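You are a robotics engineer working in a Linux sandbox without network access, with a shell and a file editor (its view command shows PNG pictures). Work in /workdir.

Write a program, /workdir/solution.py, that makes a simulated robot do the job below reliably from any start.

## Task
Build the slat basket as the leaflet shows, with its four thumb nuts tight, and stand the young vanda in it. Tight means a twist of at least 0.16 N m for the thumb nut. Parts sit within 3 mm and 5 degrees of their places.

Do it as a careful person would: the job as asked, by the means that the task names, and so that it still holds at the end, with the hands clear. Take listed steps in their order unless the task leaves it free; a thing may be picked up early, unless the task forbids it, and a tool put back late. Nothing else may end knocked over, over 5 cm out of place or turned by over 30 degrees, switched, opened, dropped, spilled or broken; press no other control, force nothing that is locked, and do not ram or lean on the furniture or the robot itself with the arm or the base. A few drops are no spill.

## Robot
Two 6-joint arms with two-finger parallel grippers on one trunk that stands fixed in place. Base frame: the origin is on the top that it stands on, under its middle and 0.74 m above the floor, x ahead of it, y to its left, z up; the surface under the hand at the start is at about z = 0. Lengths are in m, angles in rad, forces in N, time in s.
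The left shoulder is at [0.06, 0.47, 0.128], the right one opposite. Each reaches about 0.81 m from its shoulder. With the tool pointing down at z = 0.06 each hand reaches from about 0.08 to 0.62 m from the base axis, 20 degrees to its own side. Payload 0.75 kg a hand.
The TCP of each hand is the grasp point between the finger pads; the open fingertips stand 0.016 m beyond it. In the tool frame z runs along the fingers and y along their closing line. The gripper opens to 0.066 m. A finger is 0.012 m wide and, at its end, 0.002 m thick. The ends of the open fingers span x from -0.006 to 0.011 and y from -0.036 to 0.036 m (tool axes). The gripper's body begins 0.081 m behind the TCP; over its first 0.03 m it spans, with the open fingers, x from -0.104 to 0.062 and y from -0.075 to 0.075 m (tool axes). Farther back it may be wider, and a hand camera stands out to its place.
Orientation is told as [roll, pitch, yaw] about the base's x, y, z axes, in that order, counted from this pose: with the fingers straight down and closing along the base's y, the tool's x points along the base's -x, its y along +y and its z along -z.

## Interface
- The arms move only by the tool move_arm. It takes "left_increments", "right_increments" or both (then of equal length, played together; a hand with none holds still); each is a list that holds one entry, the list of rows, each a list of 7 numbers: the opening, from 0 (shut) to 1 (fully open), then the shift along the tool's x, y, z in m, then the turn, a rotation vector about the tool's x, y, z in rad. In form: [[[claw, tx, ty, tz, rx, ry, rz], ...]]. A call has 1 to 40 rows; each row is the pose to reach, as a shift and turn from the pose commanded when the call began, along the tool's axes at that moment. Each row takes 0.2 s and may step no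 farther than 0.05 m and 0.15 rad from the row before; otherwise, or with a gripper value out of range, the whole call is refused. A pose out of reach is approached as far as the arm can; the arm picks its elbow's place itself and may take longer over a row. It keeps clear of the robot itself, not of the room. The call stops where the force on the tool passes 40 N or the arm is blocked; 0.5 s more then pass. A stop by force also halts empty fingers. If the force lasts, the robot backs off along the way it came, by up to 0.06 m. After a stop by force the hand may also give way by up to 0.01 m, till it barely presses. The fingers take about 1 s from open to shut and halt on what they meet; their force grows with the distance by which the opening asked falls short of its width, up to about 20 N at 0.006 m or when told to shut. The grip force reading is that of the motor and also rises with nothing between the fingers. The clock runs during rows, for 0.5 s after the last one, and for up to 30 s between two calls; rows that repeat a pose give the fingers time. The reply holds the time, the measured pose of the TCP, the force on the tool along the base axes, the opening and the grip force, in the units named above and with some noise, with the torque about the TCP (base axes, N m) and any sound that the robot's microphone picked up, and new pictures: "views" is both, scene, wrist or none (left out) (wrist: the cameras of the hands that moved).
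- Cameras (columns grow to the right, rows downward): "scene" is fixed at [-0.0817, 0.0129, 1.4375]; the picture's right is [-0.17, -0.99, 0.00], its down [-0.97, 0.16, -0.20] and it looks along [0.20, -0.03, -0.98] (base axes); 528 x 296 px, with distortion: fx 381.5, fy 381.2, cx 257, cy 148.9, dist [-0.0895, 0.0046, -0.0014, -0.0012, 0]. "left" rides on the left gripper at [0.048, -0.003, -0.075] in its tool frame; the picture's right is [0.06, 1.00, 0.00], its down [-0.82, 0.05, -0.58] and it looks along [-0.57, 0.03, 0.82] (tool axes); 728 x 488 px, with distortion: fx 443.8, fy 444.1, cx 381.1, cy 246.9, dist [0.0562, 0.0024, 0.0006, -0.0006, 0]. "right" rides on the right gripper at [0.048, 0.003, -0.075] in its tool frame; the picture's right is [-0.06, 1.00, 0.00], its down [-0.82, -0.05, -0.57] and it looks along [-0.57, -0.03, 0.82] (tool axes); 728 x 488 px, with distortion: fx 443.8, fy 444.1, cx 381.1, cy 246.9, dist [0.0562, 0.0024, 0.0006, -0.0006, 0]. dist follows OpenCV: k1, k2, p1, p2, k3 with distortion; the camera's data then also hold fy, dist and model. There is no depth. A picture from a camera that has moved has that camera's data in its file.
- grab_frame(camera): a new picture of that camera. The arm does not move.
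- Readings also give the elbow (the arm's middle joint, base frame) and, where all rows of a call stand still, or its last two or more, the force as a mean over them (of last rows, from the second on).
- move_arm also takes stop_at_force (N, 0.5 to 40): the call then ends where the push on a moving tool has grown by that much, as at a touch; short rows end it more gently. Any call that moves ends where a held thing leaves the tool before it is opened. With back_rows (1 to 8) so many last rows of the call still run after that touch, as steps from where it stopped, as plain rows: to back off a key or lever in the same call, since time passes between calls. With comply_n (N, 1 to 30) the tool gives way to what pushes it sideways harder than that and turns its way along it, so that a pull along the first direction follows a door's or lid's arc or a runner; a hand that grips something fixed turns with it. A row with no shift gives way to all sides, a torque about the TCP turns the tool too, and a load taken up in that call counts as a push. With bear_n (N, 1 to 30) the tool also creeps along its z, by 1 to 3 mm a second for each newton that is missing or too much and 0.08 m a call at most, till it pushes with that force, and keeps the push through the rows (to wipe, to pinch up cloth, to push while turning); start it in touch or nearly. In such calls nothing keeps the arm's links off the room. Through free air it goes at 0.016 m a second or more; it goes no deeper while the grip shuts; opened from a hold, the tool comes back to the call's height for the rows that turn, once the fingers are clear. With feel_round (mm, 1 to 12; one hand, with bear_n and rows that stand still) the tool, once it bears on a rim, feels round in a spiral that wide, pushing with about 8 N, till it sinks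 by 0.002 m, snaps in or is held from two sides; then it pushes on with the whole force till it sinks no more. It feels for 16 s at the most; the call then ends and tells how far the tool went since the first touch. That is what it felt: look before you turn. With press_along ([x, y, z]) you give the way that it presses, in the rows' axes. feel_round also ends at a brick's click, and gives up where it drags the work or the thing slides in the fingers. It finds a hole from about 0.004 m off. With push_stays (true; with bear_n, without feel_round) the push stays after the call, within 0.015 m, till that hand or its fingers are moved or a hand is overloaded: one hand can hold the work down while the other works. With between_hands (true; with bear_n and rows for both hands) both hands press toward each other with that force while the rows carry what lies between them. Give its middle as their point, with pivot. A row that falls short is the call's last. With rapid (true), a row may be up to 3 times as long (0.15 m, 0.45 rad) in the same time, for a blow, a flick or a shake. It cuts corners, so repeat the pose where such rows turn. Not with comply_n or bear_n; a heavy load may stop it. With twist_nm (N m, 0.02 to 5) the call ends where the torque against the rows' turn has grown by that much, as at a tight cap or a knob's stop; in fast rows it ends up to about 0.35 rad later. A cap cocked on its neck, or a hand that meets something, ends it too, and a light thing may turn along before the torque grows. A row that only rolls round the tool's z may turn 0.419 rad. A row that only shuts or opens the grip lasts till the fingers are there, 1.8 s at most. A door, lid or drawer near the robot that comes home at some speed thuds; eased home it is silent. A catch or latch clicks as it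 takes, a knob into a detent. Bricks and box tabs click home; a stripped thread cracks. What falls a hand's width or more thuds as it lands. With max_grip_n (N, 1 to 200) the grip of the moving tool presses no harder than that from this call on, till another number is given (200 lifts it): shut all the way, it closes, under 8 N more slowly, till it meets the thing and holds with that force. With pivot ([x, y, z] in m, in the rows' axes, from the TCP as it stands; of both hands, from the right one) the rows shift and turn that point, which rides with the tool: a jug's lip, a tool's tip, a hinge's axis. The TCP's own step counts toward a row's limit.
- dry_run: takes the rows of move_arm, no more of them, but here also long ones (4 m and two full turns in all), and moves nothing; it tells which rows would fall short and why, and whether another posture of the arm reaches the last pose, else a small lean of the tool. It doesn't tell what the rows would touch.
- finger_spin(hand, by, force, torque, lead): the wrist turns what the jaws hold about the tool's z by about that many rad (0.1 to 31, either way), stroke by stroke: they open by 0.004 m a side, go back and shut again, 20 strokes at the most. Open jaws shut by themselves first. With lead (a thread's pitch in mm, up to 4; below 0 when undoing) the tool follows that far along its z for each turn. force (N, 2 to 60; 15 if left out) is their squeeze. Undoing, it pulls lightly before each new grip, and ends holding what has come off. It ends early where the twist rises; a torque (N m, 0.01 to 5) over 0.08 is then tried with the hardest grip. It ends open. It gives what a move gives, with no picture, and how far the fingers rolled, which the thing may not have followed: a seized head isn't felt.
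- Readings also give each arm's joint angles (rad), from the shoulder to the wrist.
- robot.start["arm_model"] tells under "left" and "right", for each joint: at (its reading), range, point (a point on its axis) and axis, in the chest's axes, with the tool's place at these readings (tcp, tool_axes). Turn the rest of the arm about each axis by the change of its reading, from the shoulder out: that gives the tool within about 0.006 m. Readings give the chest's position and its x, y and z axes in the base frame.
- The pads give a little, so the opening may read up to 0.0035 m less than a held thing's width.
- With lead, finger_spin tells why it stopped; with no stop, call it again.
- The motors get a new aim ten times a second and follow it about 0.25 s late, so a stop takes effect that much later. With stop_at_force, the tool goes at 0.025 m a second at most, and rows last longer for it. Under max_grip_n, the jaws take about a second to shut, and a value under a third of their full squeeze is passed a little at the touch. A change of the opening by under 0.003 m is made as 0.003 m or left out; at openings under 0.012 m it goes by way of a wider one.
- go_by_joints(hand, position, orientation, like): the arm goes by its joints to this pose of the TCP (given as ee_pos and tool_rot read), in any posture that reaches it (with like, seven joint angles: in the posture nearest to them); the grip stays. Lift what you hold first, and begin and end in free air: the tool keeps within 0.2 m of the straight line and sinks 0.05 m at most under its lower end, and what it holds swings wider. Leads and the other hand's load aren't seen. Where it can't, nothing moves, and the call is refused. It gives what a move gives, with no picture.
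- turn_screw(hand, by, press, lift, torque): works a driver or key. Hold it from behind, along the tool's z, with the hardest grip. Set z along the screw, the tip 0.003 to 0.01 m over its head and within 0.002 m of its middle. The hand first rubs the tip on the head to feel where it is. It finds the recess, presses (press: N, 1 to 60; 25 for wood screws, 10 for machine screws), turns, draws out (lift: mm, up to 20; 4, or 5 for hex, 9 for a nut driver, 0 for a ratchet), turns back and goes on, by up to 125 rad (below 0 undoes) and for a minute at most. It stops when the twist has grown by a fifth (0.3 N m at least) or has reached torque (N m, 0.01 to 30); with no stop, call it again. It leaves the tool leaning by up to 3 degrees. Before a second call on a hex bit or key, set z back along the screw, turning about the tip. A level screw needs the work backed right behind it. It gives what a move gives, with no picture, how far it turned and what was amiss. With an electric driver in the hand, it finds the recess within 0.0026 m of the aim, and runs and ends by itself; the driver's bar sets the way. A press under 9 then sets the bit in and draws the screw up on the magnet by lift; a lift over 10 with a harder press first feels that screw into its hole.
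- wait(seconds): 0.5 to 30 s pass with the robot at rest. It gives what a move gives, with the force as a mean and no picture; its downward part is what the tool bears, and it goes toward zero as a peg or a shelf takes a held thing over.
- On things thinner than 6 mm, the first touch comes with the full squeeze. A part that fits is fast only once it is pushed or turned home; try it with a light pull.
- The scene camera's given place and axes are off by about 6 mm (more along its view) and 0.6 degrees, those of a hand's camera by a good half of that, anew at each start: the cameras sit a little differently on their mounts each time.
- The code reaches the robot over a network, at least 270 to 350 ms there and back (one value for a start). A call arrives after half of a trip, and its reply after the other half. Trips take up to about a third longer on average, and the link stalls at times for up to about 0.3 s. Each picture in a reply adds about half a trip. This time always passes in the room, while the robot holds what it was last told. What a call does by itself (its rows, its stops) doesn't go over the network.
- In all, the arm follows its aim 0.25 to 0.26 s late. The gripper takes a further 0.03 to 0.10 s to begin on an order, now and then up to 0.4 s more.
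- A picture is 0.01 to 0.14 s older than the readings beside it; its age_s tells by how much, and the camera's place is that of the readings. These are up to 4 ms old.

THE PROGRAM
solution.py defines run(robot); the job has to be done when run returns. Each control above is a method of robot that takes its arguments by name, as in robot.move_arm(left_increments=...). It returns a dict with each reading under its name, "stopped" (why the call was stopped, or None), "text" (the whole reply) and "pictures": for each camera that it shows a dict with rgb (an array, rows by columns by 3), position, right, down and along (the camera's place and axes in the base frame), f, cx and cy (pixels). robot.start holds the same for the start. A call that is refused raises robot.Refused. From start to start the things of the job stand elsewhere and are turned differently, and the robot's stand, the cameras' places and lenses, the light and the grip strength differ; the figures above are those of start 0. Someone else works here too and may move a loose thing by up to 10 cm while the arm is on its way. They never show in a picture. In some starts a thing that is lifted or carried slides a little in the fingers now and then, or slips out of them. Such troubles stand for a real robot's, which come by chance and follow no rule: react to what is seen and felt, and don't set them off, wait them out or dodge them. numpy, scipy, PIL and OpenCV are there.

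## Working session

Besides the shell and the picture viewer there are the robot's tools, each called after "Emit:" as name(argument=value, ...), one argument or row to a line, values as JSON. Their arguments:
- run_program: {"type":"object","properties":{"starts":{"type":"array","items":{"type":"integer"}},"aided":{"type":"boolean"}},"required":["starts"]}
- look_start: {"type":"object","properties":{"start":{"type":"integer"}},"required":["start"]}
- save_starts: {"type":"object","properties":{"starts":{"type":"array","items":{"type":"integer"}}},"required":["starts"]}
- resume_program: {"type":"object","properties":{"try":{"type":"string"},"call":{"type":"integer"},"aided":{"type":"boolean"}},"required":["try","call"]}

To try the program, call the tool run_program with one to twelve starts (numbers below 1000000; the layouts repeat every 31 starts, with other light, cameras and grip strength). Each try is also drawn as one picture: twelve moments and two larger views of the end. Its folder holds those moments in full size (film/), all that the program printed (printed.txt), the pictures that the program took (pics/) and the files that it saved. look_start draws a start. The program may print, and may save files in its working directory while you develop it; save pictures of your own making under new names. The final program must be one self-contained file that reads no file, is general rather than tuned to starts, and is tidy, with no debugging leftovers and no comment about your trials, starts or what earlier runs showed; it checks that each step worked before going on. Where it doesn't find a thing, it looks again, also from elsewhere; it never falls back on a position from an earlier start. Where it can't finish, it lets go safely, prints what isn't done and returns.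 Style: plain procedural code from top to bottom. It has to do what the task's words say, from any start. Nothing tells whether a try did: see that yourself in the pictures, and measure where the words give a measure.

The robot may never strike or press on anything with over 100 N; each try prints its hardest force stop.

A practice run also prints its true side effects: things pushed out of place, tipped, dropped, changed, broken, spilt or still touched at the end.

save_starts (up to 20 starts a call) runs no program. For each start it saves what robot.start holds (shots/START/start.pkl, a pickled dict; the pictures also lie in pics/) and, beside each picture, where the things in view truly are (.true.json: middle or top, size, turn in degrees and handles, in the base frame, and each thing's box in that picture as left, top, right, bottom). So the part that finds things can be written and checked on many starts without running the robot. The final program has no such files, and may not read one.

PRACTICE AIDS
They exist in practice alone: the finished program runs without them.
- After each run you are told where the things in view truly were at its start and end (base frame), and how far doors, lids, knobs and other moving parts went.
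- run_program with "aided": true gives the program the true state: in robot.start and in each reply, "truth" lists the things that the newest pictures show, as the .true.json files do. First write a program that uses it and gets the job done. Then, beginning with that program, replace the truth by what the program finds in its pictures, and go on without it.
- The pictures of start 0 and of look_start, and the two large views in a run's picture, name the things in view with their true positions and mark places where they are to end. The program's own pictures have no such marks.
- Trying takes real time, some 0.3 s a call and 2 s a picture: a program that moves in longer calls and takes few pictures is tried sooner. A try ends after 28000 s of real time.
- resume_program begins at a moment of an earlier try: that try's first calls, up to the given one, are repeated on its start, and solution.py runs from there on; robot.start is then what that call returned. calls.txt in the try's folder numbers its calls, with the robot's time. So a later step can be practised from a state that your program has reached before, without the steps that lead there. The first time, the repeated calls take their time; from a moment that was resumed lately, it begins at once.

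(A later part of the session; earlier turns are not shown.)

```bash
cd /workdir; cat dev/m_rods.py dev/m_part.py
```

```text
from m_part import *

# ---------------------------------------------------------------- threading a part onto the rods

def holes_of(kind):
    return HOLES[:1] * 0 if kind == 'nut' else HOLES


def shoulder_lever(job, arm):
    return norm((tool_pose(job, arm) @ arm.load.pose)[:2, 3] - SHOULDER[arm.side][:2])


def seat_joints(job, arm, seat, z):
    return joints_for(job, arm.side, shift(z=z - seat[2, 3]) @ pose_of(job, job.base) @ seat @ inverse(arm.load.pose))


def aim_errors(job, arm, seat, q):
    """How the holes miss the rods and how the part is tilted, once the shoulder alone has lowered it to their tips."""
    for _ in range(2):
        T = true_pose(job, arm.side, q) @ arm.load.pose
        q = q + [0, (T[2, 3] - ROD_TOP) / shoulder_lever(job, arm), 0, 0, 0, 0]
    T, holes = true_pose(job, arm.side, q) @ arm.load.pose, holes_of(arm.load.kind)
    return (carry(T, holes) - carry(pose_of(job, job.base) @ seat, holes))[:, :2].ravel(), T[:2, 2]


def aim(job, arm, seat, tolerance):
    """Trims the joints till the holes are over the rods, with the wrist alone where that tilts the part little."""
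    for _ in range(9):
        miss, tilt = aim_errors(job, arm, seat, arm.q)
        log('  aim', miss * 1000, np.degrees(tilt))  #D
        if norm(miss.reshape(-1, 2)).max() < tolerance and norm(tilt) < .03:
            return True
        slopes = [np.concatenate(aim_errors(job, arm, seat, arm.q + d)) - np.r_[miss, tilt] for d in np.eye(6) * 1e-4]
        scale = np.r_[np.full(len(miss), .0002), .012, .012]
        J, error = np.transpose(slopes) * 1e4 / scale[:, None], np.r_[miss, tilt] / scale
        for joints in ([3, 4, 5], [0, 2, 3, 4, 5]):
            change, A = np.zeros(6), J[:, joints]
            change[joints] = -np.linalg.solve(A.T @ A + np.eye(len(joints)) / .04 ** 2, A.T @ error)
            if norm(error + J @ change) < 2:
                break
        change[np.abs(change) < .0008] = 0
        lift = (tool_pose(job, arm) - true_pose(job, arm.side, arm.q + change))[2, 3]
        change[1] = -lift / shoulder_lever(job, arm) * (lift > .002)
        before = arm.q  #D
        if not nudge(job, arm, change):
            return False
        log('    change', change * 1000, 'got', (arm.q - before) * 1000)  #D
    return False


def load_height(job, arm):
    """The height of the held part's underside at its higher hole."""
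    return carry(tool_pose(job, arm) @ arm.load.pose, holes_of(arm.load.kind))[:, 2].max()


def basket_in_place(job, arm):
    """Measures the basket past the held part, in the hand's latest picture; false if it isn't there."""
    held = inverse(camera_mount(arm.side, job.mean[ARM_SLOT[arm.side]])) @ arm.load.pose
    support = locate_basket(job, arm.view, [(SHAPES[arm.load.kind][1] + [0, 0, 0, .003, .003, .003], held)], .005)
    return support is None or support > .45


def hover_over(job, arm, seat):
    """Brings the held part level over the rods and measures it and the basket there."""
    for _ in range(3):
        q = seat_joints(job, arm, seat, ROD_TOP)
        q[1] -= .014 / norm(forward(arm.side, q)[:2, 3] - SHOULDER[arm.side][:2])
        if joint_room(q) < 0 or not travel(job, arm, q, True) or not check_load(job, arm):
            return False
        if norm((tool_pose(job, arm) @ arm.load.pose)[:2, 2]) < .1:
            return basket_in_place(job, arm)
    return False


def sink_to(job, arm, z):
    """Lowers the held part by the shoulder alone, making up once or twice for what friction holds back."""
    for _ in range(3):
        gap = (tool_pose(job, arm) @ arm.load.pose)[2, 3] - z
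        if gap > .002:
            before = arm.q[1]  #D
            nudge(job, arm, np.array([0, min(gap, .06 if _ == 0 else .004) / shoulder_lever(job, arm), 0, 0, 0, 0]), int(gap / .004) + 1)
            log('  sink', gap * 1000, 'got', (arm.q[1] - before) * shoulder_lever(job, arm) * 1000, 'lead', (arm.command - arm.q) * 1000, arm.force)  #D
    take_picture(job, arm)


def engage(job, arm, seat, depth):
    """Lowers the held part that far over the rods' tips, and tries again if it stands on them or has missed them."""
    for _ in range(4):
        job.base_known = False
        if not hover_over(job, arm, seat):
            return False
        aim(job, arm, seat, .0006)
        sink_to(job, arm, ROD_TOP - depth)
        base_may_have_moved(job, .0007)
        held = check_load(job, arm) and basket_in_place(job, arm)
        held and log('engage', (load_height(job, arm) - ROD_TOP) * 1000, aim_errors(job, arm, seat, arm.q)[0] * 1000, arm.force)  #D
        if held and load_height(job, arm) < ROD_TOP - .003 and np.abs(aim_errors(job, arm, seat, arm.q)[0]).max() < .0045:
            return True
        straight(job, arm, shift(z=.025) @ tool_pose(job, arm))
        if not arm.load:
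            break
    return False


def thread_on(job, arm, seat, drop):
    """Lowers the held slat or strap down the rods to its seat and lets go."""
    if not engage(job, arm, seat, .009):
        return False
    for _ in range(2):
        z = (tool_pose(job, arm) @ arm.load.pose)[2, 3]
        if z > seat[2, 3] + drop + .002:
            follow(job, arm, [seat_joints(job, arm, seat, z) for z in np.linspace(z, seat[2, 3] + drop, 6)[1:]], .007, free=False)
    log('seated', (load_height(job, arm) - seat[2, 3] - drop) * 1000, (tool_pose(job, arm) @ arm.load.pose - pose_of(job, job.base) @ seat)[:2, 3] * 1000, arm.force)  #D
    let_go(job, arm, ROD_TOP + .025 - seat[2, 3] + .03 * (arm.load.kind == 'strap'))
    base_may_have_moved(job, .002)
    return True


def find_on_rods(job, arm, kind, seat):
    """The pose, in the base's frame, in which new pictures show the part on or over its seat; None if they don't."""
    poses, rise = [], ROD_TOP - seat[2, 3]
    spread = body_spread(.0005, .0005, .003, .003, .003, .003) if kind == 'nut' else body_spread(.001, .001, .002, .01, .02, .01)
    while len(poses) < 3 and check_basket(job, arm, carry(seat, SHAPES[kind][0][::2 if kind == 'nut' else 8, :3]), poses):
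        poses.append(tool_pose(job, arm))
        T = inverse(camera_of(job, arm.view)) @ pose_of(job, job.base)
        lifts = [(0, 0)] + [(a, b) for a in np.linspace(0, rise, 4) for b in np.linspace(0, rise, 4) if len(poses) > 1 and abs(a - b) < .06 * (kind != 'nut') + .001]
        starts = [T @ seat @ shift(z=(a + b) / 2) @ turn(1, np.arctan2(a - b, 2 * PITCH)) for a, b in lifts]
        fits = [fit_edges(arm.view, SHAPES[kind], start, spread, [(basket_shape(job)[1], T)], reach=10) for start in starts]
        fit = max(filter(None, fits), key=lambda fit: fit.support + .1 * (fit is fits[0]), default=None)
        log('verify', *(fit and (fit.count, fit.support, pose_twist(inverse(T @ seat) @ fit.T) * 1000) or ()), 'base', job.mean[job.base.slot] * 1000)  #D
        fit and picture('verify', overlay(arm.view, fit))  #D
        if fit and fit.support > .7 and (kind != 'strap' or looks_like(job, arm.view, fit.T, kind)) and (len(poses) > 1 or on_seat(kind, inverse(T) @ fit.T, seat)):
            return inverse(T) @ fit.T
    return None


def on_seat(kind, T, seat):
    return T is not None and (carry(T, holes_of(kind))[:, 2] - seat[2, 3]).max() < .0028


def set_bar(job, plan):
    """Threads the held slat or strap on; one that is left hanging on the rods is entered as a stray."""
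    kind = plan.arm.load.kind
    if not thread_on(job, plan.arm, plan.seat, plan.drop):
        return False
    T = find_on_rods(job, plan.arm, kind, plan.seat)
    if T is not None and not on_seat(kind, T, plan.seat):
        add_thing(job, kind, pose_of(job, job.base) @ T, stray=True)
    return on_seat(kind, T, plan.seat)
from m_look import *

# ---------------------------------------------------------------- grips and what they cost

GRIP_WIDTH = {'pale': .016, 'dark': .016, 'strap': .016, 'nut': .0225, 'vanda': .013}
OPENING = {'pale': .029, 'dark': .029, 'strap': .029, 'nut': .0355, 'vanda': .04}
HOLES = np.array([[-PITCH, 0, 0], [PITCH, 0, 0]])
HOVER = .045
NUT_IN_HAND = np.array([.0015, 0, .019])
STROKE = .83           # how far the hand can roll to either side of a strap without meeting the hoop


def tip_height(lean):
    """The height of the TCP at which the leaning fingers just reach the table."""
    return FINGERTIP * np.cos(lean) + np.maximum(.0085 * np.sin(lean), -.002 * np.sin(lean))


def grips_for(kind, seating=True):
    """TCP poses in the part's frame, the camera looking along it, and what each costs; not all of them will do for seating it."""
    leans = np.array([0, -.1, .1, -.2, .2, -.3, .3, -.42, .45, -.55, .6])
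    if kind == 'vanda':
        lean = np.arange(-.75, .91, .15)
        return hand_pose(0., 0., .138, 0., lean) @ shift(x=-.002), 2 * np.abs(lean)
    if kind == 'nut':
        lean = leans[:1 if seating else None]
        return hand_pose(NUT_IN_HAND[0], 0., .0025 + tip_height(lean), 0., lean), 3 * np.abs(lean)
    offset, lean = (a.ravel() for a in np.meshgrid([.024, .034, .01, -.01, -.03, .046, -.048, .064, -.068], leans - .05))
    grips = hand_pose(-offset, 0., .003 * (kind != 'strap') + tip_height(lean), 0., lean)
    cost = 3 * np.abs(lean + .05) + np.tile([0, .6, 1, 1.2, 2, 2, 3, 7, 7], len(leans))
    if not seating:
        swayed = [shift(z=.002) @ grips[::2] @ shift(z=FINGERTIP) @ turn(0, sway) @ shift(z=-FINGERTIP) for sway in (-.16, .16) if kind != 'strap']
        return np.vstack([grips, *swayed]), np.concatenate([cost] + [cost[::2] + 2] * len(swayed))
    holes = carry(inverse(grips @ MOUNT['left']), HOLES + [0, 0, FACES[kind][1]])
    shown = (np.abs(holes[..., 1]) < .5 * holes[..., 2]) & [True, kind != 'strap']
    keep = shown.any(1) & (np.abs(offset) < .04)
    return grips[keep], (cost + ~shown @ [.8, .4])[keep]


def on_side(job, thing):
    return abs(pose_of(job, thing)[2, 2]) < .6


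def moving_grips(job, thing):
    """Grips for moving a part on the table, their costs, and the pose over its new place in which it is let go.
    One that lies on its side is let go tipped so far that it falls the rest of the way onto its foot."""
    if not on_side(job, thing):
        return *grips_for(thing.kind, False), np.eye(4)
    if thing.kind == 'vanda':
        yaw, lean = (a.ravel() for a in np.meshgrid(np.arange(16) * np.pi / 16, [-1.2, -1.05, -.9, .9, 1.05, 1.2]))
        return hand_pose(0., 0., .075, yaw, lean) @ shift(x=-.002), np.abs(lean), np.eye(4)
    wide, tall = HALF_SECTION[thing.kind]
    offsets = {'nut': [.0015], 'strap': [-.046, .046]}.get(thing.kind, [-.02, .02, -.046, .046])
    offset, yaw, lean = (a.ravel() for a in np.meshgrid(offsets, [0, np.pi], [0, -.15, .15, -.3, .3]))
    grips = shift(z=tall) @ turn(0, np.pi / 2) @ turn(2, yaw) @ hand_pose(offset, 0., .005 - wide + tip_height(lean), 0., lean)
    return grips, 4 * np.abs(lean) + 15 * np.abs(offset + .02), shift(z=.025) @ turn(0, -.58) @ shift(z=-tall)


def turns_of(kind):
    """The turns about the vertical that leave the part looking the same."""
    return turn(2, np.linspace(0, 2 * np.pi, 16 if kind == 'nut' else 2, endpoint=False))


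def backed_off(kind, T):
    """Where the tool waits before it takes a part with the pose T, and after it has let go there."""
    return T @ shift(z=-.09) if kind == 'vanda' or T[2, 2] > -.66 else shift(z=HOVER) @ T


def strain(job, arm, poses, lifts, opening, skip=(), gap=.002, more_balls=np.zeros((0, 4))):
    """What it costs to have the tool at each pose and at these heights over it; inf where it can't."""
    q = joints_for(job, arm.side, shift(z=np.array(lifts))[:, None] @ poses)
    room = joint_room(q).min(0)
    cost, able = np.full(len(poses), np.inf), room > .06
    if able.any():
        balls = np.vstack([room_balls(job, skip), more_balls])
        gaps = clearance(job, arm.side, q[:, able].reshape(-1, 6), hand_solids(opening), balls, -.01).reshape(len(lifts), -1).min(0)
        cost[able] = np.where(gaps > gap, 4 * np.maximum(.35 - room[able], 0) + 150 * np.maximum(.025 - own_room(q[:, able]).min(0), 0) + 100 * np.maximum(.008 - gaps, 0), np.inf)
    return cost + sum(3 * (np.abs(q - barred).max(-1).min(0) < .25) for barred in arm.barred)


def taking_costs(job, arm, T, kind, grips, skip=(), gap=.002):
    """Costs of the grips on a part at T, for each of its turns."""
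    poses = ((T @ turns_of(kind))[:, None] @ grips).reshape(-1, 4, 4)
    cost = strain(job, arm, poses, (0, HOVER / 2, HOVER), OPENING[kind], skip, gap)
    if kind == 'vanda':
        cost += strain(job, arm, backed_off(kind, poses), (0,), FULL_OPEN, skip)
    return cost.reshape(-1, len(grips))


def seating_costs(job, arm, seat, kind, grips):
    """Costs of the grips for bringing a part to its seat, for either way round, and how far short of the seat it is let go."""
    ways, opening = pose_of(job, job.base) @ both_ways(seat), GRIP_WIDTH[kind] + .008
    if kind == 'nut':
        costs = [strain(job, arm, way @ turn(2, [-STROKE, 0, STROKE]) @ grips, (0, .026), opening, [job.base]).max() for way in ways]
        return (costs + (np.sign(seat[0, 3]) == [1, -1]))[:, None], np.zeros((2, 1))
    top = ROD_TOP + .02 - seat[2, 3]
    if kind == 'vanda':
        costs = taking_costs(job, arm, ways[0], kind, grips) + [strain(job, arm, way @ grips, (top,), opening) for way in ways]
        return costs, np.zeros(costs.shape)
    drops = np.array([0, .004, .008, .012] if seat[2, 3] < .05 else [0])
    costs = np.array([[strain(job, arm, way @ grips, np.linspace(drop, top, 5), opening, gap=.003 * (kind != 'strap')) + 100 * drop for way in ways] for drop in drops])
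    return costs.min(0), drops[costs.argmin(0)]


def doubt_of(thing):
    return 2 * thing.tries + 1.5 * (thing.seen < 2)


def plan_part(job, kind, seat):
    """The cheapest way to bring a part of this kind to its seat with one arm."""
    grips, extra = grips_for(kind)
    plans = []
    for arm in job.arms.values():
        seating, drops = seating_costs(job, arm, seat, kind, grips)
        nearer = norm(SHOULDER[arm.side] - job.room[:3, 3]) < norm(SHOULDER[other_arm(job, arm).side] - job.room[:3, 3])
        for thing in [thing for thing in job.things if thing.kind == kind and thing.tries < 3 and not on_side(job, thing) and np.isfinite(seating).any()]:
            cost = taking_costs(job, arm, pose_of(job, thing), kind, grips, [thing])[:, None] + seating + extra
            end, way, k = np.unravel_index(np.argmin(cost), cost.shape)
            handy = norm(SHOULDER[other_arm(job, arm).side] - pose_of(job, thing)[:3, 3]) < .56
            plans.append(Record(cost=cost[end, way, k] + .5 * nearer + .5 * handy + doubt_of(thing), arm=arm, thing=thing, end=turns_of(kind)[end],
                                grip=grips[k], rest=np.eye(4), seat=both_ways(seat)[way], drop=drops[way, k]))
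    return min([plan for plan in plans if np.isfinite(plan.cost)], key=lambda plan: plan.cost, default=None)


def plan_move(job, things, seat, later, shun=()):
    """One of the things, an arm that can take it and a free place for it, from where an arm can later bring it to the seat."""
    kind, takings, plans = things[0].kind, [], []
    (grips, extra), turns = grips_for(kind), turns_of(kind)
    seatings = [(arm, seating_costs(later, arm, seat, kind, grips)[0].min(0) + extra) for arm in job.arms.values()]
    for thing in things:
        loose, more, rest = moving_grips(job, thing)
        takings += [(taking_costs(job, arm, pose_of(job, thing), kind, loose, [thing]) + more + doubt_of(thing), arm, thing, loose, rest) for arm in job.arms.values()]
    takings = sorted([taking for taking in takings if np.isfinite(taking[0]).any()], key=lambda taking: taking[0].min())[:3]
    for spot in np.vstack([free_spots(job, kind, near, shun) for near in (None, pose_of(job, takings[0][2])[:2, 3])][::-1 if shun else 1]) if takings else []:
        onward = min([(taking_costs(later, arm, spot, kind, grips) + cost).min() for arm, cost in seatings if np.isfinite(cost).any()], default=np.inf)
        for cost, arm, thing, loose, rest in takings if np.isfinite(onward) else []:
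            cost = cost[:, None] + taking_costs(job, arm, spot, kind, rest @ loose) + onward
            end, way, k = np.unravel_index(np.argmin(cost), cost.shape)
            if np.isfinite(cost.min()):
                plans.append(Record(cost=cost.min(), arm=arm, thing=thing, end=turns[end], grip=loose[k], rest=rest, spot=spot @ turns[way]))
        if len(plans) > 12:
            break
    return min(plans, key=lambda plan: plan.cost, default=None)


def free_spots(job, kind, near=None, shun=()):
    """Free places on the table, the roomiest first: near a given place, or else where both arms reach, and away from the things to shun."""
    x, y, yaw = (a.ravel() for a in np.mgrid[-.18:.19:.02, -.18:.19:.02, 0:np.pi:np.pi / (1 if kind == 'nut' else 8)])
    middle = np.array([.24, 0]) if near is None else near
    poses, balls = flat_pose(x + middle[0], y + middle[1], yaw), room_balls(job)
    balls = balls[(balls[:, 2] < .03) & (norm(balls[:, :2] - middle) < .4)]
    ends = carry(poses, HOLES * (.01 if kind == 'nut' else 1.15))
    gap = gap_to_segment(ends[:, 0], ends[:, 1], balls) - (.03 if kind == 'vanda' else .01)
    flat = norm(ends[:, :, None, :2] - table_cells(job)[:, :2]).min(2).max(1) < .03
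    reach = np.array([norm(poses[:, :2, 3] - at[:2]) for at in SHOULDER.values()])
    score = np.minimum(gap, .03) - .3 * np.maximum((reach.max(0) if near is None else reach.min(0)) - .52, 0) - .05 * np.hypot(x, y) * (near is not None)
    score -= sum(np.maximum(.24 - norm((poses - pose_of(job, thing))[:, :2, 3]), 0) for thing in shun) + np.maximum(.25 - reach.min(0), 0)
    order = np.argsort(job.dice.uniform(0, .004, len(x)) - score)
    return poses[order[((gap > .012) & flat & (poses[:, 0, 3] > .06))[order]][:80]]


# ---------------------------------------------------------------- taking a part and putting it down

def sighted(job, view, thing):
    """Whether the picture shows the thing where it was; its place is brought up to date."""
    if thing.kind == 'vanda':
        green = green_votes(job, [view], carry(pose_of(job, thing), VANDA))
        log('vanda check', [(part.sum(), np.count_nonzero(part)) for part in np.split(green, [len(STEM)])])  #D
        picture('vandacheck', spots_on(view, carry(inverse(camera_of(job, view)) @ pose_of(job, thing), VANDA)))  #D
        return green.sum() > 0
    if not thing.stray:
        return among(thing, note_things(job, view))
    fit = fit_stray(job, view, thing.kind, [pose_of(job, thing)], body_spread(.003, .003, .003, .04, .03, .03), 14)
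    if fit:
        picture('stray', overlay(view, fit))  #D
        put_thing(job, thing, camera_of(job, view) @ fit.T)
    return bool(fit)


def take(job, plan):
    """Grips the part and lifts it; the plan's end turns the part's frame to the one that its grip is given in."""
    arm, thing, kind = plan.arm, plan.thing, plan.thing.kind
    free_hand(job, arm)
    thing.tries += 1
    was = pose_of(job, thing)  #D
    hover = joints_for(job, arm.side, backed_off(kind, pose_of(job, thing) @ plan.end @ plan.grip))
    if not travel(job, arm, hover, True, opening=FULL_OPEN):
        set_opening(job, arm, OPENING[kind])
        if not travel(job, arm, hover, True):
            return False
    found = sighted(job, arm.view, thing)
    log('take', arm.side, kind, thing.name, found, pose_twist(inverse(was) @ pose_of(job, thing))[[0, 1, 5]] * 1000)  #D
    if not found:
        drop_thing(job, thing)
        return False
    T, arm.opening = pose_of(job, thing) @ plan.end @ plan.grip, OPENING[kind]
    flat_strap = kind == 'strap' and not thing.stray
    if not np.isfinite(strain(job, arm, T[None], (0, HOVER / 2), arm.opening, [thing], 0.)[0]) or not lower_to(job, arm, shift(z=-.001 * flat_strap) @ T):
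        straight(job, arm, backed_off(kind, T))
        return False
    if flat_strap:
        relax(job, arm)
    set_opening(job, arm, 0.)
    width = 2 * HALF_SECTION[kind][1] if kind != 'vanda' and on_side(job, thing) else GRIP_WIDTH[kind]
    arm.load = Record(kind=kind, pose=inverse(tool_pose(job, arm)) @ pose_of(job, thing) @ plan.end, width=width, rest=plan.rest)
    arm.load.pose[1, 3] = inverse(plan.grip)[1, 3]
    log('gripped', arm.width * 1000)  #D
    drop_thing(job, thing)
    if abs(arm.width + .001 - width) > .003:
        let_go(job, arm)
        return False
    straight(job, arm, shift(z=HOVER) @ tool_pose(job, arm), look=True)
    return check_load(job, arm)


def lower_to(job, arm, T):
    """Comes down to T in three goes, so that the last starts close above it."""
    for lift in (.022, .008, 0):
        if not straight(job, arm, shift(z=lift) @ T, .012 if lift > .01 else .005, free=lift > 0, **{'stop_at_force': 22.} if arm.load and not lift else {}):
            return False
    log('lowered', (tool_pose(job, arm) - T)[:3, 3] * 1000)  #D
    return True


def let_go(job, arm, lift=0.):
    kind = arm.load.kind
    job.last_place[kind] = tool_pose(job, arm)[:2, 3]
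    set_opening(job, arm, OPENING[kind] if kind == 'vanda' else min(arm.width + .01, FULL_OPEN))
    arm.load = None
    straight(job, arm, shift(z=lift) @ tool_pose(job, arm) if lift else backed_off(kind, tool_pose(job, arm)), .02)


def still_held(job, arm):
    if arm.load and arm.width < arm.load.width - .0045:
        log('LOST', arm.load.kind, arm.width * 1000, tool_pose(job, arm)[:3, 3] * 1000)  #D
        job.last_place[arm.load.kind], arm.load = tool_pose(job, arm)[:2, 3], None
    return bool(arm.load)


def check_load(job, arm):
    """Measures how the held part sits in the fingers, from the hand's latest picture; it may have pivoted between them."""
    if not still_held(job, arm) or arm.load.kind == 'vanda':
        return bool(arm.load)
    mount, load, fits = camera_mount(arm.side, job.mean[ARM_SLOT[arm.side]]), arm.load, []
    spread = body_spread(.002, .001, .002, .004, .004, .004) if load.kind == 'nut' else body_spread(.003, .001, .002, .02, .04, .015)
    for pivot in (0,) if load.kind == 'nut' else (0, .12, -.12, .25, -.25, .4, -.4, .55, -.55, .7, -.7):
        start = shift(.003, 0, .011) @ turn(1, pivot) @ shift(-.003, 0, -.011) @ load.pose
        fits += filter(None, [search_fit(arm.view, SHAPES[load.kind], inverse(mount) @ start, spread, 6 if pivot else 14, .86)])
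        if fits and fits[-1].support > .8:
            break
    fit = max(fits, key=lambda fit: fit.support + .03 * (fit is fits[0]), default=None)
    log('held', *(fit and (fit.count, fit.support, pose_twist(inverse(load.pose) @ mount @ fit.T) * 1000, len(fits)) or ()))  #D
    fit and picture('held', overlay(arm.view, fit))  #D
    if not fit or fit.support < .62:
        return False
    load.pose = mount @ fit.T
    return True


def put_down(job, arm, spot):
    if not travel(job, arm, joints_for(job, arm.side, shift(z=.04) @ spot @ arm.load.rest @ inverse(arm.load.pose)), True):
        return False
    kind, known = arm.load.kind, check_load(job, arm)
    if not arm.load:
        return False
    lower_to(job, arm, spot @ arm.load.rest @ inverse(arm.load.pose))
    let_go(job, arm)
    spot = gauge_vanda(job, spot) if kind == 'vanda' else spot
    if known and spot is not None:
        add_thing(job, kind, spot, stray=kind == 'vanda').seen = 2
    return True


def put_aside(job, arm):
    """Lays what the hand still holds on a free place nearby."""
    for _ in range(3):
        if still_held(job, arm):
            spots = free_spots(job, arm.load.kind, tool_pose(job, arm)[:2, 3])
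            spots = (spots[:, None] @ turns_of(arm.load.kind)).reshape(-1, 4, 4)
            cost = strain(job, arm, spots @ arm.load.rest @ inverse(arm.load.pose), (.003, HOVER), OPENING[arm.load.kind]) + np.linspace(0, 2, len(spots))
            log('put aside', cost.min(), spots[np.argmin(cost), :2, 3] * 1000)  #D
            if np.isfinite(cost.min()):
                put_down(job, arm, spots[np.argmin(cost)])
    return not arm.load


def search(job, kind):
    """Looks for a missing part round its last place, and all over the table once no other of its kind is left."""
    views = look_round(job, job.last_place[kind]) if kind in job.last_place else []
    if kind == 'vanda':
        meet_vanda(job, views)
    elif kind in missing(job) and views:
        meet_stray(job, views, kind)
    if not any(thing.kind == kind for thing in job.things):
        survey(job)


def move_part(job, things, seat, later, shun=()):
    """Lays one of the things where it is better to take; false if there is no way to."""
    plan = plan_move(job, things, seat, later, shun) if things else None
    log('move', plan and (plan.arm.side, plan.thing.kind, plan.thing.name, plan.cost, plan.spot[:2, 3] * 1000, plan.grip[:3, 3] * 1000, plan.grip[:3, 2]))  #D
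    if plan and take(job, plan):
        put_down(job, plan.arm, plan.spot)
    return bool(plan)
```

```bash
cd /workdir; cat dev/m_plan.py dev/m_kin.py dev/m_shape.py
```

```text
from m_est import *

# ---------------------------------------------------------------- keeping clear: the hand as solids, the room as balls

TRAVEL_GAP, ABOVE_ALL, ROOM_HALF_WIDTH, SHELF_DEPTH = .02, .215, .69, .36
LEAFLET_HALF_WIDTH, LEAFLET_TALL, LEAFLET_LEAN = .213, .32, .42


def frustum(z0, first, z1, second):
    """Outward planes and corners of the solid between two rectangles (x from, x to, y from, y to), z0 > z1."""
    planes = [[0, 0, 1, -z0], [0, 0, -1, z1]]
    for k in range(4):
        slope = (second[k] - first[k]) / (z1 - z0)
        planes.append(np.array([k < 2, k >= 2, -slope, slope * z0 - first[k]]) * (-1, 1)[k % 2] / np.hypot(1, slope))
    return np.array(planes), np.array([[r[i], r[j], z] for z, r in ((z0, first), (z1, second)) for i in (0, 1) for j in (2, 3)])


def block(x0, x1, y0, y1, z0, z1):
    return frustum(z1, (x0, x1, y0, y1), z0, (x0, x1, y0, y1))


def moved_solid(solid, T):
    return solid[0] @ inverse(T), carry(T, solid[1])


HAND_BODY = [block(-.021, .024, -.078, .078, -.102, -.073), block(.042, .065, -.012, .012, -.095, -.072), block(.02, .045, -.008, .008, -.092, -.08),
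             block(-.112, -.035, -.028, .028, -.145, -.096), block(-.038, .038, -.038, .038, -.235, -.09)]
FINGER = [frustum(.0165, (-.003, .01, 0, .003), -.045, (-.027, .031, .002, .029)), block(-.027, .031, .002, .029, -.074, -.045)]
SOLIDS = {'pale': [block(-.075, .075, -.008, .008, 0, SLAT_TALL)], 'nut': [block(-.011, .011, -.011, .011, 0, NUT_TALL)],
          'strap': [block(-.075, .075, -.008, .008, 0, STRAP_TALL), block(-.027, .027, -.002, .002, 0, .061)],
          'vanda': [block(-.027, .027, -.027, .027, 0, .05), block(-.083, .083, -.016, .016, .115, .2)]}
SOLIDS['dark'] = SOLIDS['pale']


def hand_solids(opening, load=None):
    fingers = [moved_solid(part, np.diag([1., sign, 1, 1]) @ shift(y=opening / 2)) for part in FINGER for sign in (-1, 1)]
    return HAND_BODY + fingers + ([moved_solid(part, load.pose) for part in SOLIDS[load.kind]] if load else [])


def chain(a, b, radius, step=None):
    count = int(norm(np.subtract(b, a)) / (step or radius)) + 2
    return np.c_[np.linspace(a, b, count), np.full(count, radius)]


def moved_balls(balls, T):
    return np.c_[carry(T, balls[:, :3]), balls[:, 3]]


SLAT_BALLS = chain((-.067, 0, .0055), (.067, 0, .0055), .009)
BALLS = {'pale': SLAT_BALLS, 'dark': SLAT_BALLS, 'nut': np.array([[0, 0, .002, .0135]]),
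         'strap': np.vstack([chain((-.068, 0, -.005), (.068, 0, -.005), .01)] + [chain(a, b, .0025, .007) for a, b in zip(HOOP, HOOP[1:])]),
         'vanda': np.vstack([[[0, 0, .022, .031]], chain((0, 0, .05), (0, 0, .15), .0075)]
                            + [chain((0, 0, .128), (side * x, 0, z), .012) for x, z in ((.045, .142), (.05, .168), (.032, .185), (.01, .19)) for side in (-1, 1)]
                            + [chain((side * .045, 0, .142), (side * .072, 0, .142), .012) for side in (-1, 1)]),
         'base': np.vstack([moved_balls(SLAT_BALLS, shift(y=y)) for y in (-PITCH, PITCH)]
                           + [moved_balls(SLAT_BALLS, flat_pose(x, 0, np.pi / 2, SLAT_TALL)) for x in (-.029, 0, .029)]
                           + [chain((x, y, .016), (x, y, ROD_TOP - .0025), .0025, .007) for x, y in CORNERS])}
FIXTURES = np.vstack([[[0, 0, .02, .055], [-.005, 0, .07, .042]], chain((-.02, 0, .1), (-.05, 0, .7), .028)]
                     + [np.array([[0, 0, -.2, .232], [0, 0, .04, .066], [0, 0, .12, .06], [-.1, 0, 0, .06]]) + [*at[:2], 0, 0] for at in SHOULDER.values()])


def leaflet_balls(T):
    edge = LEAFLET_HALF_WIDTH - .018
    rows = [chain((0, -edge, up), (0, edge, up), .02, .022) for up in np.linspace(.005, LEAFLET_TALL - .015, 15)]
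    foot = [chain((.03, y, -.01), (.16, y, -.01), .02) for y in (-edge, edge)]
    return moved_balls(np.vstack([moved_balls(np.vstack(rows), turn(1, LEAFLET_LEAN) @ shift(x=.018)), *foot]), T)


def true_frames(job, side, q):
    return arm_frames(side, q + joint_errors(side, q, job.mean[ARM_SLOT[side]]))


def arm_balls(job, arm):
    shoulder, elbow, wrist, tcp = true_frames(job, arm.side, arm.q)
    hand = [chain((0, 0, 0), (0, 0, -.06), .035), chain((0, -.045, -.105), (0, .045, -.105), .04), chain((.04, 0, -.095), (-.075, 0, -.125), .04), chain((0, 0, -.14), (0, 0, -.2), .055)]
    return np.vstack([chain(shoulder[:3, 3], elbow[:3, 3], .055), chain(elbow[:3, 3], wrist[:3, 3], .05), moved_balls(np.vstack(hand), tcp)])


def other_arm(job, arm):
    return job.arms[SIDES[arm.side == 'left']]


def room_balls(job, skip=()):
    """Balls that fill everything standing on the table."""
    things = [thing for thing in job.things if not among(thing, skip)]
    balls = [FIXTURES, job.leaflet_balls] + [moved_balls(BALLS[thing.kind], pose_of(job, thing)) for thing in things]
    if among(job.base, things):
        balls += [moved_balls(BALLS[kind], pose_of(job, job.base) @ seat) for kind, seat in job.placed]
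    return np.vstack(balls)


def gap_to_segment(a, b, balls):
    way, offset = (b - a)[:, None], balls[:, :3] - a[:, None]
    along = np.clip((offset * way).sum(-1) / (way * way).sum(-1), 0, 1)
    return (norm(offset - along[..., None] * way) - balls[:, 3]).min(1, initial=1.)


def clearance(job, side, q, solids, balls, floor=0.):
    """For each row of joints, the least distance of the hand's solids and the arm from the balls, the table and the walls."""
    if np.size(q) > 6 * 200:
        return np.concatenate([clearance(job, side, q[k:k + 200], solids, balls, floor) for k in range(0, len(q), 200)])
    shoulder, elbow, wrist, tcp = true_frames(job, side, np.atleast_2d(q))
    planes, corners = np.array([solid[0] for solid in solids], np.float32), carry(tcp, np.vstack([solid[1] for solid in solids]))
    low, high = corners.min((0, 1)) - .04, corners.max((0, 1)) + .04
    near = balls[((balls[:, :3] + balls[:, 3:] > low) & (balls[:, :3] - balls[:, 3:] < high)).all(1)]
    local = carry(inverse(tcp), near[:, :3]).astype(np.float32)
    beyond = [np.maximum(*[local @ planes[:, j, :3].T + planes[:, j, 3] for j in (k, k + 1)]) for k in (0, 2, 4)]
    depth = np.sqrt(sum(np.maximum(b, 0) ** 2 for b in beyond)) + np.minimum(np.max(beyond, 0), 0)
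    tall = balls[(balls[:, 2] + balls[:, 3] > .07) & (norm(balls[:, :2] - SHOULDER[side][:2]) > .01)]
    room = carry(inverse(job.room), corners)
    return np.min([(depth - near[:, 3:]).min((1, 2), initial=.04), corners[..., 2].min(1) - floor,
                   ROOM_HALF_WIDTH - np.abs(room[..., 1]).max(1), SHELF_DEPTH - room[..., 0].max(1),
                   gap_to_segment(shoulder[:, :3, 3], elbow[:, :3, 3], tall) - .06, gap_to_segment(elbow[:, :3, 3], wrist[:, :3, 3], tall) - .04], 0)


def dense_path(side, path, step=.012):
    rows = [path[:1]]
    for a, b in zip(path, path[1:]):
        rows.append(np.linspace(a, b, int(np.abs(b - a) @ [.45, .45, .3, .2, .2, .1] / step) + 2)[1:])
    return np.vstack(rows)


def keeps_clear(job, trip, path):
    """Whether a joint path keeps the travel gap, less only near the trip's ends."""
    q = dense_path(trip.side, np.vstack(path))
    if own_room(q).min() < trip.own_room:
        return False
    need = np.minimum(TRAVEL_GAP, (trip.gaps + .15 * norm(forward(trip.side, q)[:, None, :3, 3] - trip.tips)).min(1))
    return all((clearance(job, trip.side, q[k::4], trip.solids, trip.balls, trip.floor) >= need[k::4]).all() for k in range(min(4, len(q))))


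def way_out(job, trip, q):
    """Joints from which the hand can come straight down, or in along its fingers, to q."""
    T = forward(trip.side, q)
    outs = solve_joints(trip.side, np.array([pose for d in (.11, .07, .04) for pose in (shift(z=d) @ T, T @ shift(z=-d))]))
    return next((out for out in [*outs, q - [0, .15, 0, 0, 0, 0]] if joint_room(out) > .03 and keeps_clear(job, trip, [q, out])), q)


def route(job, arm, goal, floor=0.):
    """Joint waypoints to the goal; None where there is no way."""
    ends = np.array([arm.q, goal])
    trip = Record(side=arm.side, solids=hand_solids(max(arm.opening, arm.width), arm.load), floor=floor, tips=forward(arm.side, ends)[:, :3, 3],
                  balls=np.vstack([room_balls(job), arm_balls(job, other_arm(job, arm))]))
    trip.gaps, trip.own_room = clearance(job, arm.side, ends, trip.solids, trip.balls, floor) - .0015, min(.025, own_room(ends).min() - .002)
    for count in (150, 500) if np.isfinite(goal).all() else ():
        first, last = ends if count < 500 else [way_out(job, trip, q) for q in ends]
        lifts = job.dice.normal([0, -.3, 0, 0, 0, 0], [.15, .25, .3, .1, .1, .2], (count, 2, 6)) * np.linspace(.15, 1.4, count)[:, None, None]
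        lifts[..., 4] -= lifts[..., 1] + lifts[..., 2]
        vias = first + np.sort(np.clip(job.dice.uniform(-.3, 1.3, (count, 2, 1)), 0, 1), 1) * (last - first) + lifts
        for via in [vias[0, :0]] + [via[k % 3 == 1:2 - (k % 3 == 2)] for k, via in enumerate(vias) if joint_room(via).min() > .03]:
            if keeps_clear(job, trip, [first, via, last]):
                return np.vstack([first, via, last, goal])
    return None


def blocked_sight(job, eye, points, skip=()):
    """Which points lie behind something tall."""
    balls = room_balls(job, skip)
    return gap_to_segment(np.broadcast_to(eye, points.shape), points, balls[balls[:, 2] + balls[:, 3] > .04]) < .004
import cv2
import numpy as np
from types import SimpleNamespace as Record
from scipy.linalg import block_diag
from scipy.spatial.transform import Rotation
from dbg import log, checkpoint, picture  #D

SIDES = ('left', 'right')
SHOULDER = {'left': np.array([.06, .47, .128]), 'right': np.array([.06, -.47, .128])}
UPPER_ARM, ELBOW_LEAD, FOREARM, HAND = np.hypot(.0596, .3), np.arctan2(.0596, .3), .3, .1997
JOINT_LOW = np.array([-2.9, -1.6, .22, -2.0, .3, -2.95])
JOINT_HIGH = np.array([2.9, 1.17, 3.0, 2.0, 2.11, 2.95])
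DOWN = np.diag([-1., 1., -1., 1.])
FINGERTIP, FULL_OPEN = .016, .066
HAND_REACH = np.array([[x, side * y, z, r] for x, y, z, r in ((0, .04, -.026, .039), (-.12, .038, -.123, .007), (0, .037, -.083, .065)) for side in (-1, 1)])


# ---------------------------------------------------------------- poses

def turn(axis, angle):
    """Homogeneous rotation about x (0), y (1) or z (2); angle may be an array."""
    angle = np.asarray(angle, float)
    i, j = (axis + 1) % 3, (axis + 2) % 3
    T = np.zeros(angle.shape + (4, 4))
    T[..., axis, axis] = T[..., 3, 3] = 1
    T[..., i, i] = T[..., j, j] = np.cos(angle)
    T[..., j, i] = np.sin(angle)
    T[..., i, j] = -np.sin(angle)
    return T


def shift(x=0., y=0., z=0.):
    x, y, z = np.broadcast_arrays(x, y, z)
    T = np.zeros(x.shape + (4, 4)) + np.eye(4)
    T[..., :3, 3] = np.stack([x, y, z], -1)
    return T


def flat_pose(x, y, yaw, z=0.):
    return shift(x, y, z) @ turn(2, yaw)


def twist_pose(v):
    T = shift(*v[:3])
    T[:3, :3] = cv2.Rodrigues(np.array(v[3:6], float))[0]
    return T


def pose_twist(T):
    return np.r_[T[:3, 3], Rotation.from_matrix(T[:3, :3]).as_rotvec()]


def inverse(T):
    return np.linalg.inv(T)


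def carry(T, points):
    return np.asarray(points) @ np.swapaxes(T[..., :3, :3], -1, -2) + T[..., None, :3, 3]


def yaw_of(T):
    return np.arctan2(T[..., 1, 0], T[..., 0, 0])


def both_ways(T):
    return T @ turn(2, [0, np.pi])


def wrap(angle, period=2 * np.pi):
    return (angle + period / 2) % period - period / 2


def norm(v):
    return np.linalg.norm(v, axis=-1)


# ---------------------------------------------------------------- arm geometry

def arm_frames(side, q):
    """Frames at the shoulder, the elbow, the wrist and the TCP."""
    q = np.asarray(q)
    shoulder = shift(*SHOULDER[side]) @ turn(2, q[..., 0]) @ turn(1, q[..., 1])
    elbow = shoulder @ shift(.0596, 0, .3) @ turn(1, q[..., 2])
    wrist = elbow @ shift(z=FOREARM) @ turn(2, q[..., 3]) @ turn(1, q[..., 4])
    return shoulder, elbow, wrist, wrist @ turn(2, q[..., 5]) @ shift(z=HAND)


def forward(side, q):
    return arm_frames(side, q)[3]


def solve_joints(side, T):
    """Elbow-up joint angles for TCP poses; nan where the arm is too short."""
    w = T[..., :3, 3] - HAND * T[..., :3, 2] - SHOULDER[side]
    reach, q1 = norm(w), np.arctan2(w[..., 1], w[..., 0])
    cosine = (reach ** 2 - UPPER_ARM ** 2 - FOREARM ** 2) / (2 * UPPER_ARM * FOREARM)
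    bend = np.where(np.abs(cosine) < 1, np.arccos(np.clip(cosine, -1, 1)), np.nan)
    upper = np.arctan2(norm(w[..., :2]), w[..., 2]) - np.arctan2(FOREARM * np.sin(bend), UPPER_ARM + FOREARM * np.cos(bend))
    R = turn(1, -upper - bend) @ turn(2, -q1) @ T
    return np.stack([q1, upper - ELBOW_LEAD, bend + ELBOW_LEAD, np.arctan2(R[..., 1, 2], R[..., 0, 2]),
                     np.arctan2(norm(R[..., :2, 2]), R[..., 2, 2]), np.arctan2(R[..., 2, 1], -R[..., 2, 0])], -1)


def own_room(q):
    """How far the hand is from where the robot stops it short of the arm's own foot and upper arm."""
    _, elbow, _, tcp = arm_frames('left', q)
    centres, upper = carry(tcp, HAND_REACH[:, :3]) - SHOULDER['left'], elbow[..., None, :3, 3] - SHOULDER['left']
    along = np.clip((centres * upper).sum(-1, keepdims=True) / UPPER_ARM ** 2, 0, 1)
    return (np.minimum(norm(centres + [0, 0, .099]) - .101, norm(centres - along * upper) - .031) - HAND_REACH[:, 3]).min(-1)


def joint_room(q):
    """How far the joints are from the limits that the program keeps; the elbow is kept bent, and the hand off the arm's foot."""
    low = JOINT_LOW + [0, 0, ELBOW_LEAD, 0, 0, 0]
    return np.nan_to_num(np.minimum(np.minimum(q - low, JOINT_HIGH - q).min(-1), 9 * own_room(q)), nan=-1.)


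def read_pose(reply, side):
    T = shift(*reply[side + '_ee_pos'])
    T[:3, :3] = Rotation.from_euler('xyz', reply[side + '_tool_rot']).as_matrix()
    return T @ DOWN


def hand_pose(x, y, z, yaw, lean=0., sway=0.):
    """Fingers down, the camera looking towards yaw; lean tips the fingers that way."""
    return flat_pose(x, y, yaw, z) @ turn(1, -np.asarray(lean)) @ turn(0, sway) @ DOWN
from m_edge import *

# ---------------------------------------------------------------- the kit

PITCH = .06            # half the distance between two rods
SLAT_TALL, STRAP_TALL, NUT_TALL, ROD_TOP, FLOOR_TOP = .014, .0025, .012, .111, .028
HOOP = np.array([[-28, 0, 2.5], [-18.2, 0, 50], [-11.5, 0, 57.5], [11.5, 0, 57.5], [18.2, 0, 50], [28, 0, 2.5]]) / 1000
CORNERS = np.array([[-1, -1], [-1, 1], [1, -1], [1, 1]]) * PITCH

SLAT = (joined([box_shape((0, 0, .0073), (.075, .008, .0067))]
               + [ring_shape((x, 0, z), r, 16) for x in (-PITCH, PITCH) for z, r in ((.0127, .003), (SLAT_TALL, .0043))])[0],
        np.array([[0, 0, .0066, .075, .008, .0062]]))
STRAP = joined([box_shape((0, 0, .0015), (.075, .008, .001))] + [ring_shape((x, 0, .0024), .0032, 16) for x in (-PITCH, PITCH)]
               + [rod_shape(HOOP[k], HOOP[k + 1], .0018) for k in (0, 2, 4)] + [(np.zeros((0, 13)), np.array([[0, 0, .056, .017, .0018, .003]]))])
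NUT = (joined([ring_shape((0, 0, NUT_TALL), .0113, 48), ring_shape((0, 0, NUT_TALL), .0025, 16)])[0], np.array([[0, 0, .0058, .0085, .0085, .0058]]))
BASE = joined([box_shape((0, y, .0073), (.07475, .00787, .0065)) for y in (-PITCH, PITCH)]
              + [box_shape((x, 0, .021), (.00787, .07475, .0064)) for x in (-.029, 0, .029)]
              + [part for x, y in CORNERS for part in (rod_shape((x, y, .016), (x, y, .095), .00218), rod_shape((x, y, .097), (x, y, .11), .00236),
                                                       ring_shape((x, y, ROD_TOP), .00145, 8))])
LEAVES = np.array([[78, 5, 139, 108, 149], [-70, -9, 147, 115, 156], [62, -5, 154, 122, 159], [-54, 1, 163, 128, 168],     # tip, then the
                   [45, 4, 168, 135, 170], [-36, 0, 181, 142, 180], [27, 2, 187, 148, 184], [-19, 1, 196, 152, 189]]) / 1000  # heights of foot and bend
STEM = np.linspace([0, 0, .06], [0, 0, .11], 20)
VANDA = np.vstack([STEM] + [(1 - t) ** 2 * np.array([0, 0, foot]) + 2 * t * (1 - t) * np.array([.4 * x, .4 * y, bend]) + t * t * np.array([x, y, z])
                            for x, y, z, foot, bend in LEAVES for t in np.linspace(.35, .95, 7)])
VANDA_BOXES = np.array([[0, 0, .025, .028, .028, .028], [0, 0, .09, .008, .008, .04], [0, 0, .16, .07, .016, .035]])
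SHAPES = {'pale': SLAT, 'dark': SLAT, 'strap': STRAP, 'nut': NUT, 'base': BASE}

# ---------------------------------------------------------------- the hand as its camera sees it

MOUNT = {'left': twist_pose([.04784, -.00279, -.07441, -.4904, -.462, 1.4594]),
         'right': twist_pose([.04786, .00298, -.07361, -.4693, -.4985, 1.5744])}
FINGER_OUTLINE = {-1: np.array([[17.46, 22.26, -30], [8.65, -.03, 16.75], [-1.38, -.35, 15.81], [-18.28, 4.42, -30]]) / 1000,
                  1: np.array([[17.16, 23.29, -30], [8.41, .46, 17.13], [-1.47, 0, 15.84], [-18.48, 4.83, -30]]) / 1000}
KNUCKLE = np.array([[30.5, 3, -50], [30.5, 32, -50], [-25, 32, -50], [-25, 5, -50]]) / 1000


def on_finger(points, sign, width):
    return (points + [0, width / 2, 0]) * [1, sign, 1]


def finger_shape(width):
    rows = []
    for sign, outline in FINGER_OUTLINE.items():
        points = on_finger(outline, sign, width)
        rows += [line_rows(a + .08 * (b - a), b - .08 * (b - a), step=.001) for a, b in zip(points, points[1:])]
    return np.vstack(rows), np.zeros((0, 6))


def finger_mask(view, mount, width):
    mask = np.zeros(view.masked.shape, np.uint8)
    for sign, outline in FINGER_OUTLINE.items():
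        wedge = np.vstack([outline, outline[[0, 3]] + .4 * (outline[[0, 3]] - outline[[1, 2]])])
        for corners in (wedge, KNUCKLE):
            points = np.vstack([np.linspace(a, b, 8) for a, b in zip(corners, np.roll(corners, 1, 0))])
            pixels = project(view, carry(inverse(mount), on_finger(points, sign, width)))
            cv2.fillConvexPoly(mask, cv2.convexHull(pixels.round().astype(np.int32)), 1)
    return cv2.dilate(mask, np.ones((9, 9), np.uint8)) > 0
```

```bash
cd /workdir; for s in 32 33 34 35 39 40 41 42; do echo "== $s"; grep -c 'centre' runs/026_start$s/dbg.txt; grep -E 'NUT|STOPPED|SHORT|followed' runs/026_start$s/dbg.txt | cut -c1-170; done
```

```text
== 32
56
383 995s basket followed [-1.1 -1.3] 0.03
389 1013s NUT True [ 0.2 -0.3  0.4]
457 1197s basket followed [-0.2  3.1] 0.43
463 1215s NUT True [-0.5 -0.4  0.4]
539 1409s basket followed [-0.6 -0.8] -0.62
546 1429s NUT True [-0. -0.  0.]
607 1601s basket followed [1.5 2.9] -2.47
613 1614s NUT True [-0.5  0.3  1.9]
== 33
56
353 959s STOPPED stopped in row 29 (left hand): the held thing left the tool; the commanded pose is now the measured one M [11.  0.  3.] lead [ -3.7 -21.3  -3.7  -4.7   4
355 963s NO NUT None
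356 965s basket followed [-3.3 -0.2] -1.28
364 990s NUT False [0.7 0.9 3.8]
379 1045s NO NUT 0.09
380 1047s basket followed [-3.5  0.7] 0.03
388 1073s NUT False [-0.   0.1  2.2]
408 1122s STOPPED stopped in row 2 (left hand): the held thing left the tool; the commanded pose is now the measured one M [16. 11.  2.] lead [  1.8 -30.6 -12.3  -0.1   6
431 1177s basket followed [0.4 1.3] -0.26
433 1181s SHORT [  3.6 -51.1 -24.5  -8.1 -12.   -0.4] [ 1.1  0.2  1.5 -0.1  1.2  2.6] [ 0.7  1.3 -5.4]
438 1192s NUT True [-0.4  0.2  1.4]
505 1381s basket followed [1.2 0.8] 0.01
511 1398s NUT True [-0.3  0.5  0.6]
562 1559s basket followed [0.5 0.8] -1.03
568 1572s NUT True [-0.6  0.4  0.8]
636 1774s basket followed [-0.4  2.4] 0.06
642 1787s NUT True [-0.6  0.   0.4]
== 34
57
294 768s STOPPED stopped in row 7 (right hand): the held thing left the tool; the commanded pose is now the measured one M [ 4. -6.  2.] lead [ -0.6 -32.5 -19.8  -0.2  11
441 1159s basket followed [-1.5  0.2] 1.01
448 1178s NUT True [-0.4  0.5  1.3]
499 1329s STOPPED stopped in row 2 (left hand): the held thing left the tool; the commanded pose is now the measured one M [ 7. 11. -1.] lead [ -2.8 -66.8  33.    2.2 -25
522 1360s basket followed [0.7 0.7] 3.02
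524 1364s SHORT [  3.5 -57.2  25.6 -27.2 -44.4  14.9] [ 1.3  0.7  0.9 -0.4  1.1 -1.5] [ 0.1 -3.2 -4.4]
529 1378s NUT True [-0.1  0.3  0.9]
590 1544s basket followed [-0.6  1.1] -1.54
596 1557s NUT True [-0.2  0.6  1.2]
669 1748s basket followed [1.7 1.1] -1.59
675 1761s NUT True [-0.7  0.3  1.1]
690 1810s STOPPED stopped in row 9 (right hand): the force on the tool passed its limit at 42 N (the readings are from after the stop); the commanded pose is now the meas
709 1866s STOPPED stopped in row 8 (left hand): the force on the tool passed its limit at 43 N (the readings are from after the stop); the commanded pose is now the measu
== 35
52
362 1013s basket followed [ 0.1 -1.8] 1.00
368 1030s NUT True [-0.3  0.2  1.3]
431 1201s basket followed [ 0.7 -0.4] 1.68
438 1222s NUT True [-0.1  0.3  1.3]
505 1406s basket followed [2.8 2. ] -2.84
511 1420s NUT True [-0.2  0.5  1.4]
591 1641s basket followed [-0.6  3.1] -2.28
597 1653s NUT True [ 0.1 -0.1  1.3]
== 39
57
396 1004s basket followed [ 0.7 -0.8] 0.01
403 1022s NUT True [-0.7 -0.7  2.2]
467 1190s basket followed [1.1 2.2] -1.14
473 1203s NUT True [-0.8  0.1  1. ]
543 1383s basket followed [-0.4  3. ] -1.65
549 1396s NUT True [-0.2 -0.2  0.9]
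630 1624s basket followed [0.7 0.8] 0.56
637 1643s NUT True [-0.3 -0.9  1. ]
== 40
68
368 960s STOPPED stopped in row 2 (right hand): the force on the tool passed its limit at 40 N (the readings are from after the stop); the commanded pose is now the measu
422 1047s basket followed [0.6 3.7] 3.25
424 1050s SHORT [-10.4 -51.3   1.9  26.8 -32.8  -6.7] [-1.3  0.7  0.8  0.5  1.3  1.8] [-0.6  5.  -3.5]
433 1097s NUT True [ 0.1 -0.1 -0.8]
488 1275s basket followed [0.3 1.7] 0.83
495 1295s NUT True [-0.  -0.2  1. ]
551 1459s basket followed [ 0.6 -2. ] -0.83
557 1471s NUT True [-0.5 -0.   0.9]
622 1671s basket followed [0.2 0.8] 0.46
628 1687s NUT True [-0.3  0.   1.3]
== 41
50
374 993s basket followed [-1.  -0.3] 0.86
380 1010s NUT True [ 0.  -0.   0.6]
437 1169s basket followed [-0.6  0.4] -1.15
443 1183s NUT True [-0.5  0.1  0.8]
513 1370s basket followed [1.1 2.2] 1.08
519 1388s NUT True [-0.2 -0.4  0.5]
580 1560s basket followed [1.4 2.7] -0.57
586 1573s NUT True [-0.4 -0.1  0.1]
== 42
61
431 1091s basket followed [-4.5 -0.4] -0.42
437 1109s NUT True [-0.5  0.6  1.9]
502 1294s basket followed [0.2 0.8] 0.13
508 1312s NUT True [-0.   0.   0.5]
577 1495s basket followed [2.1 4.1] -2.99
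583 1508s NUT True [-0.5 -0.5  1.3]
654 1708s basket followed [-2.8  5.4] -2.74
660 1722s NUT True [ 0.1 -0.2  1.3]
```

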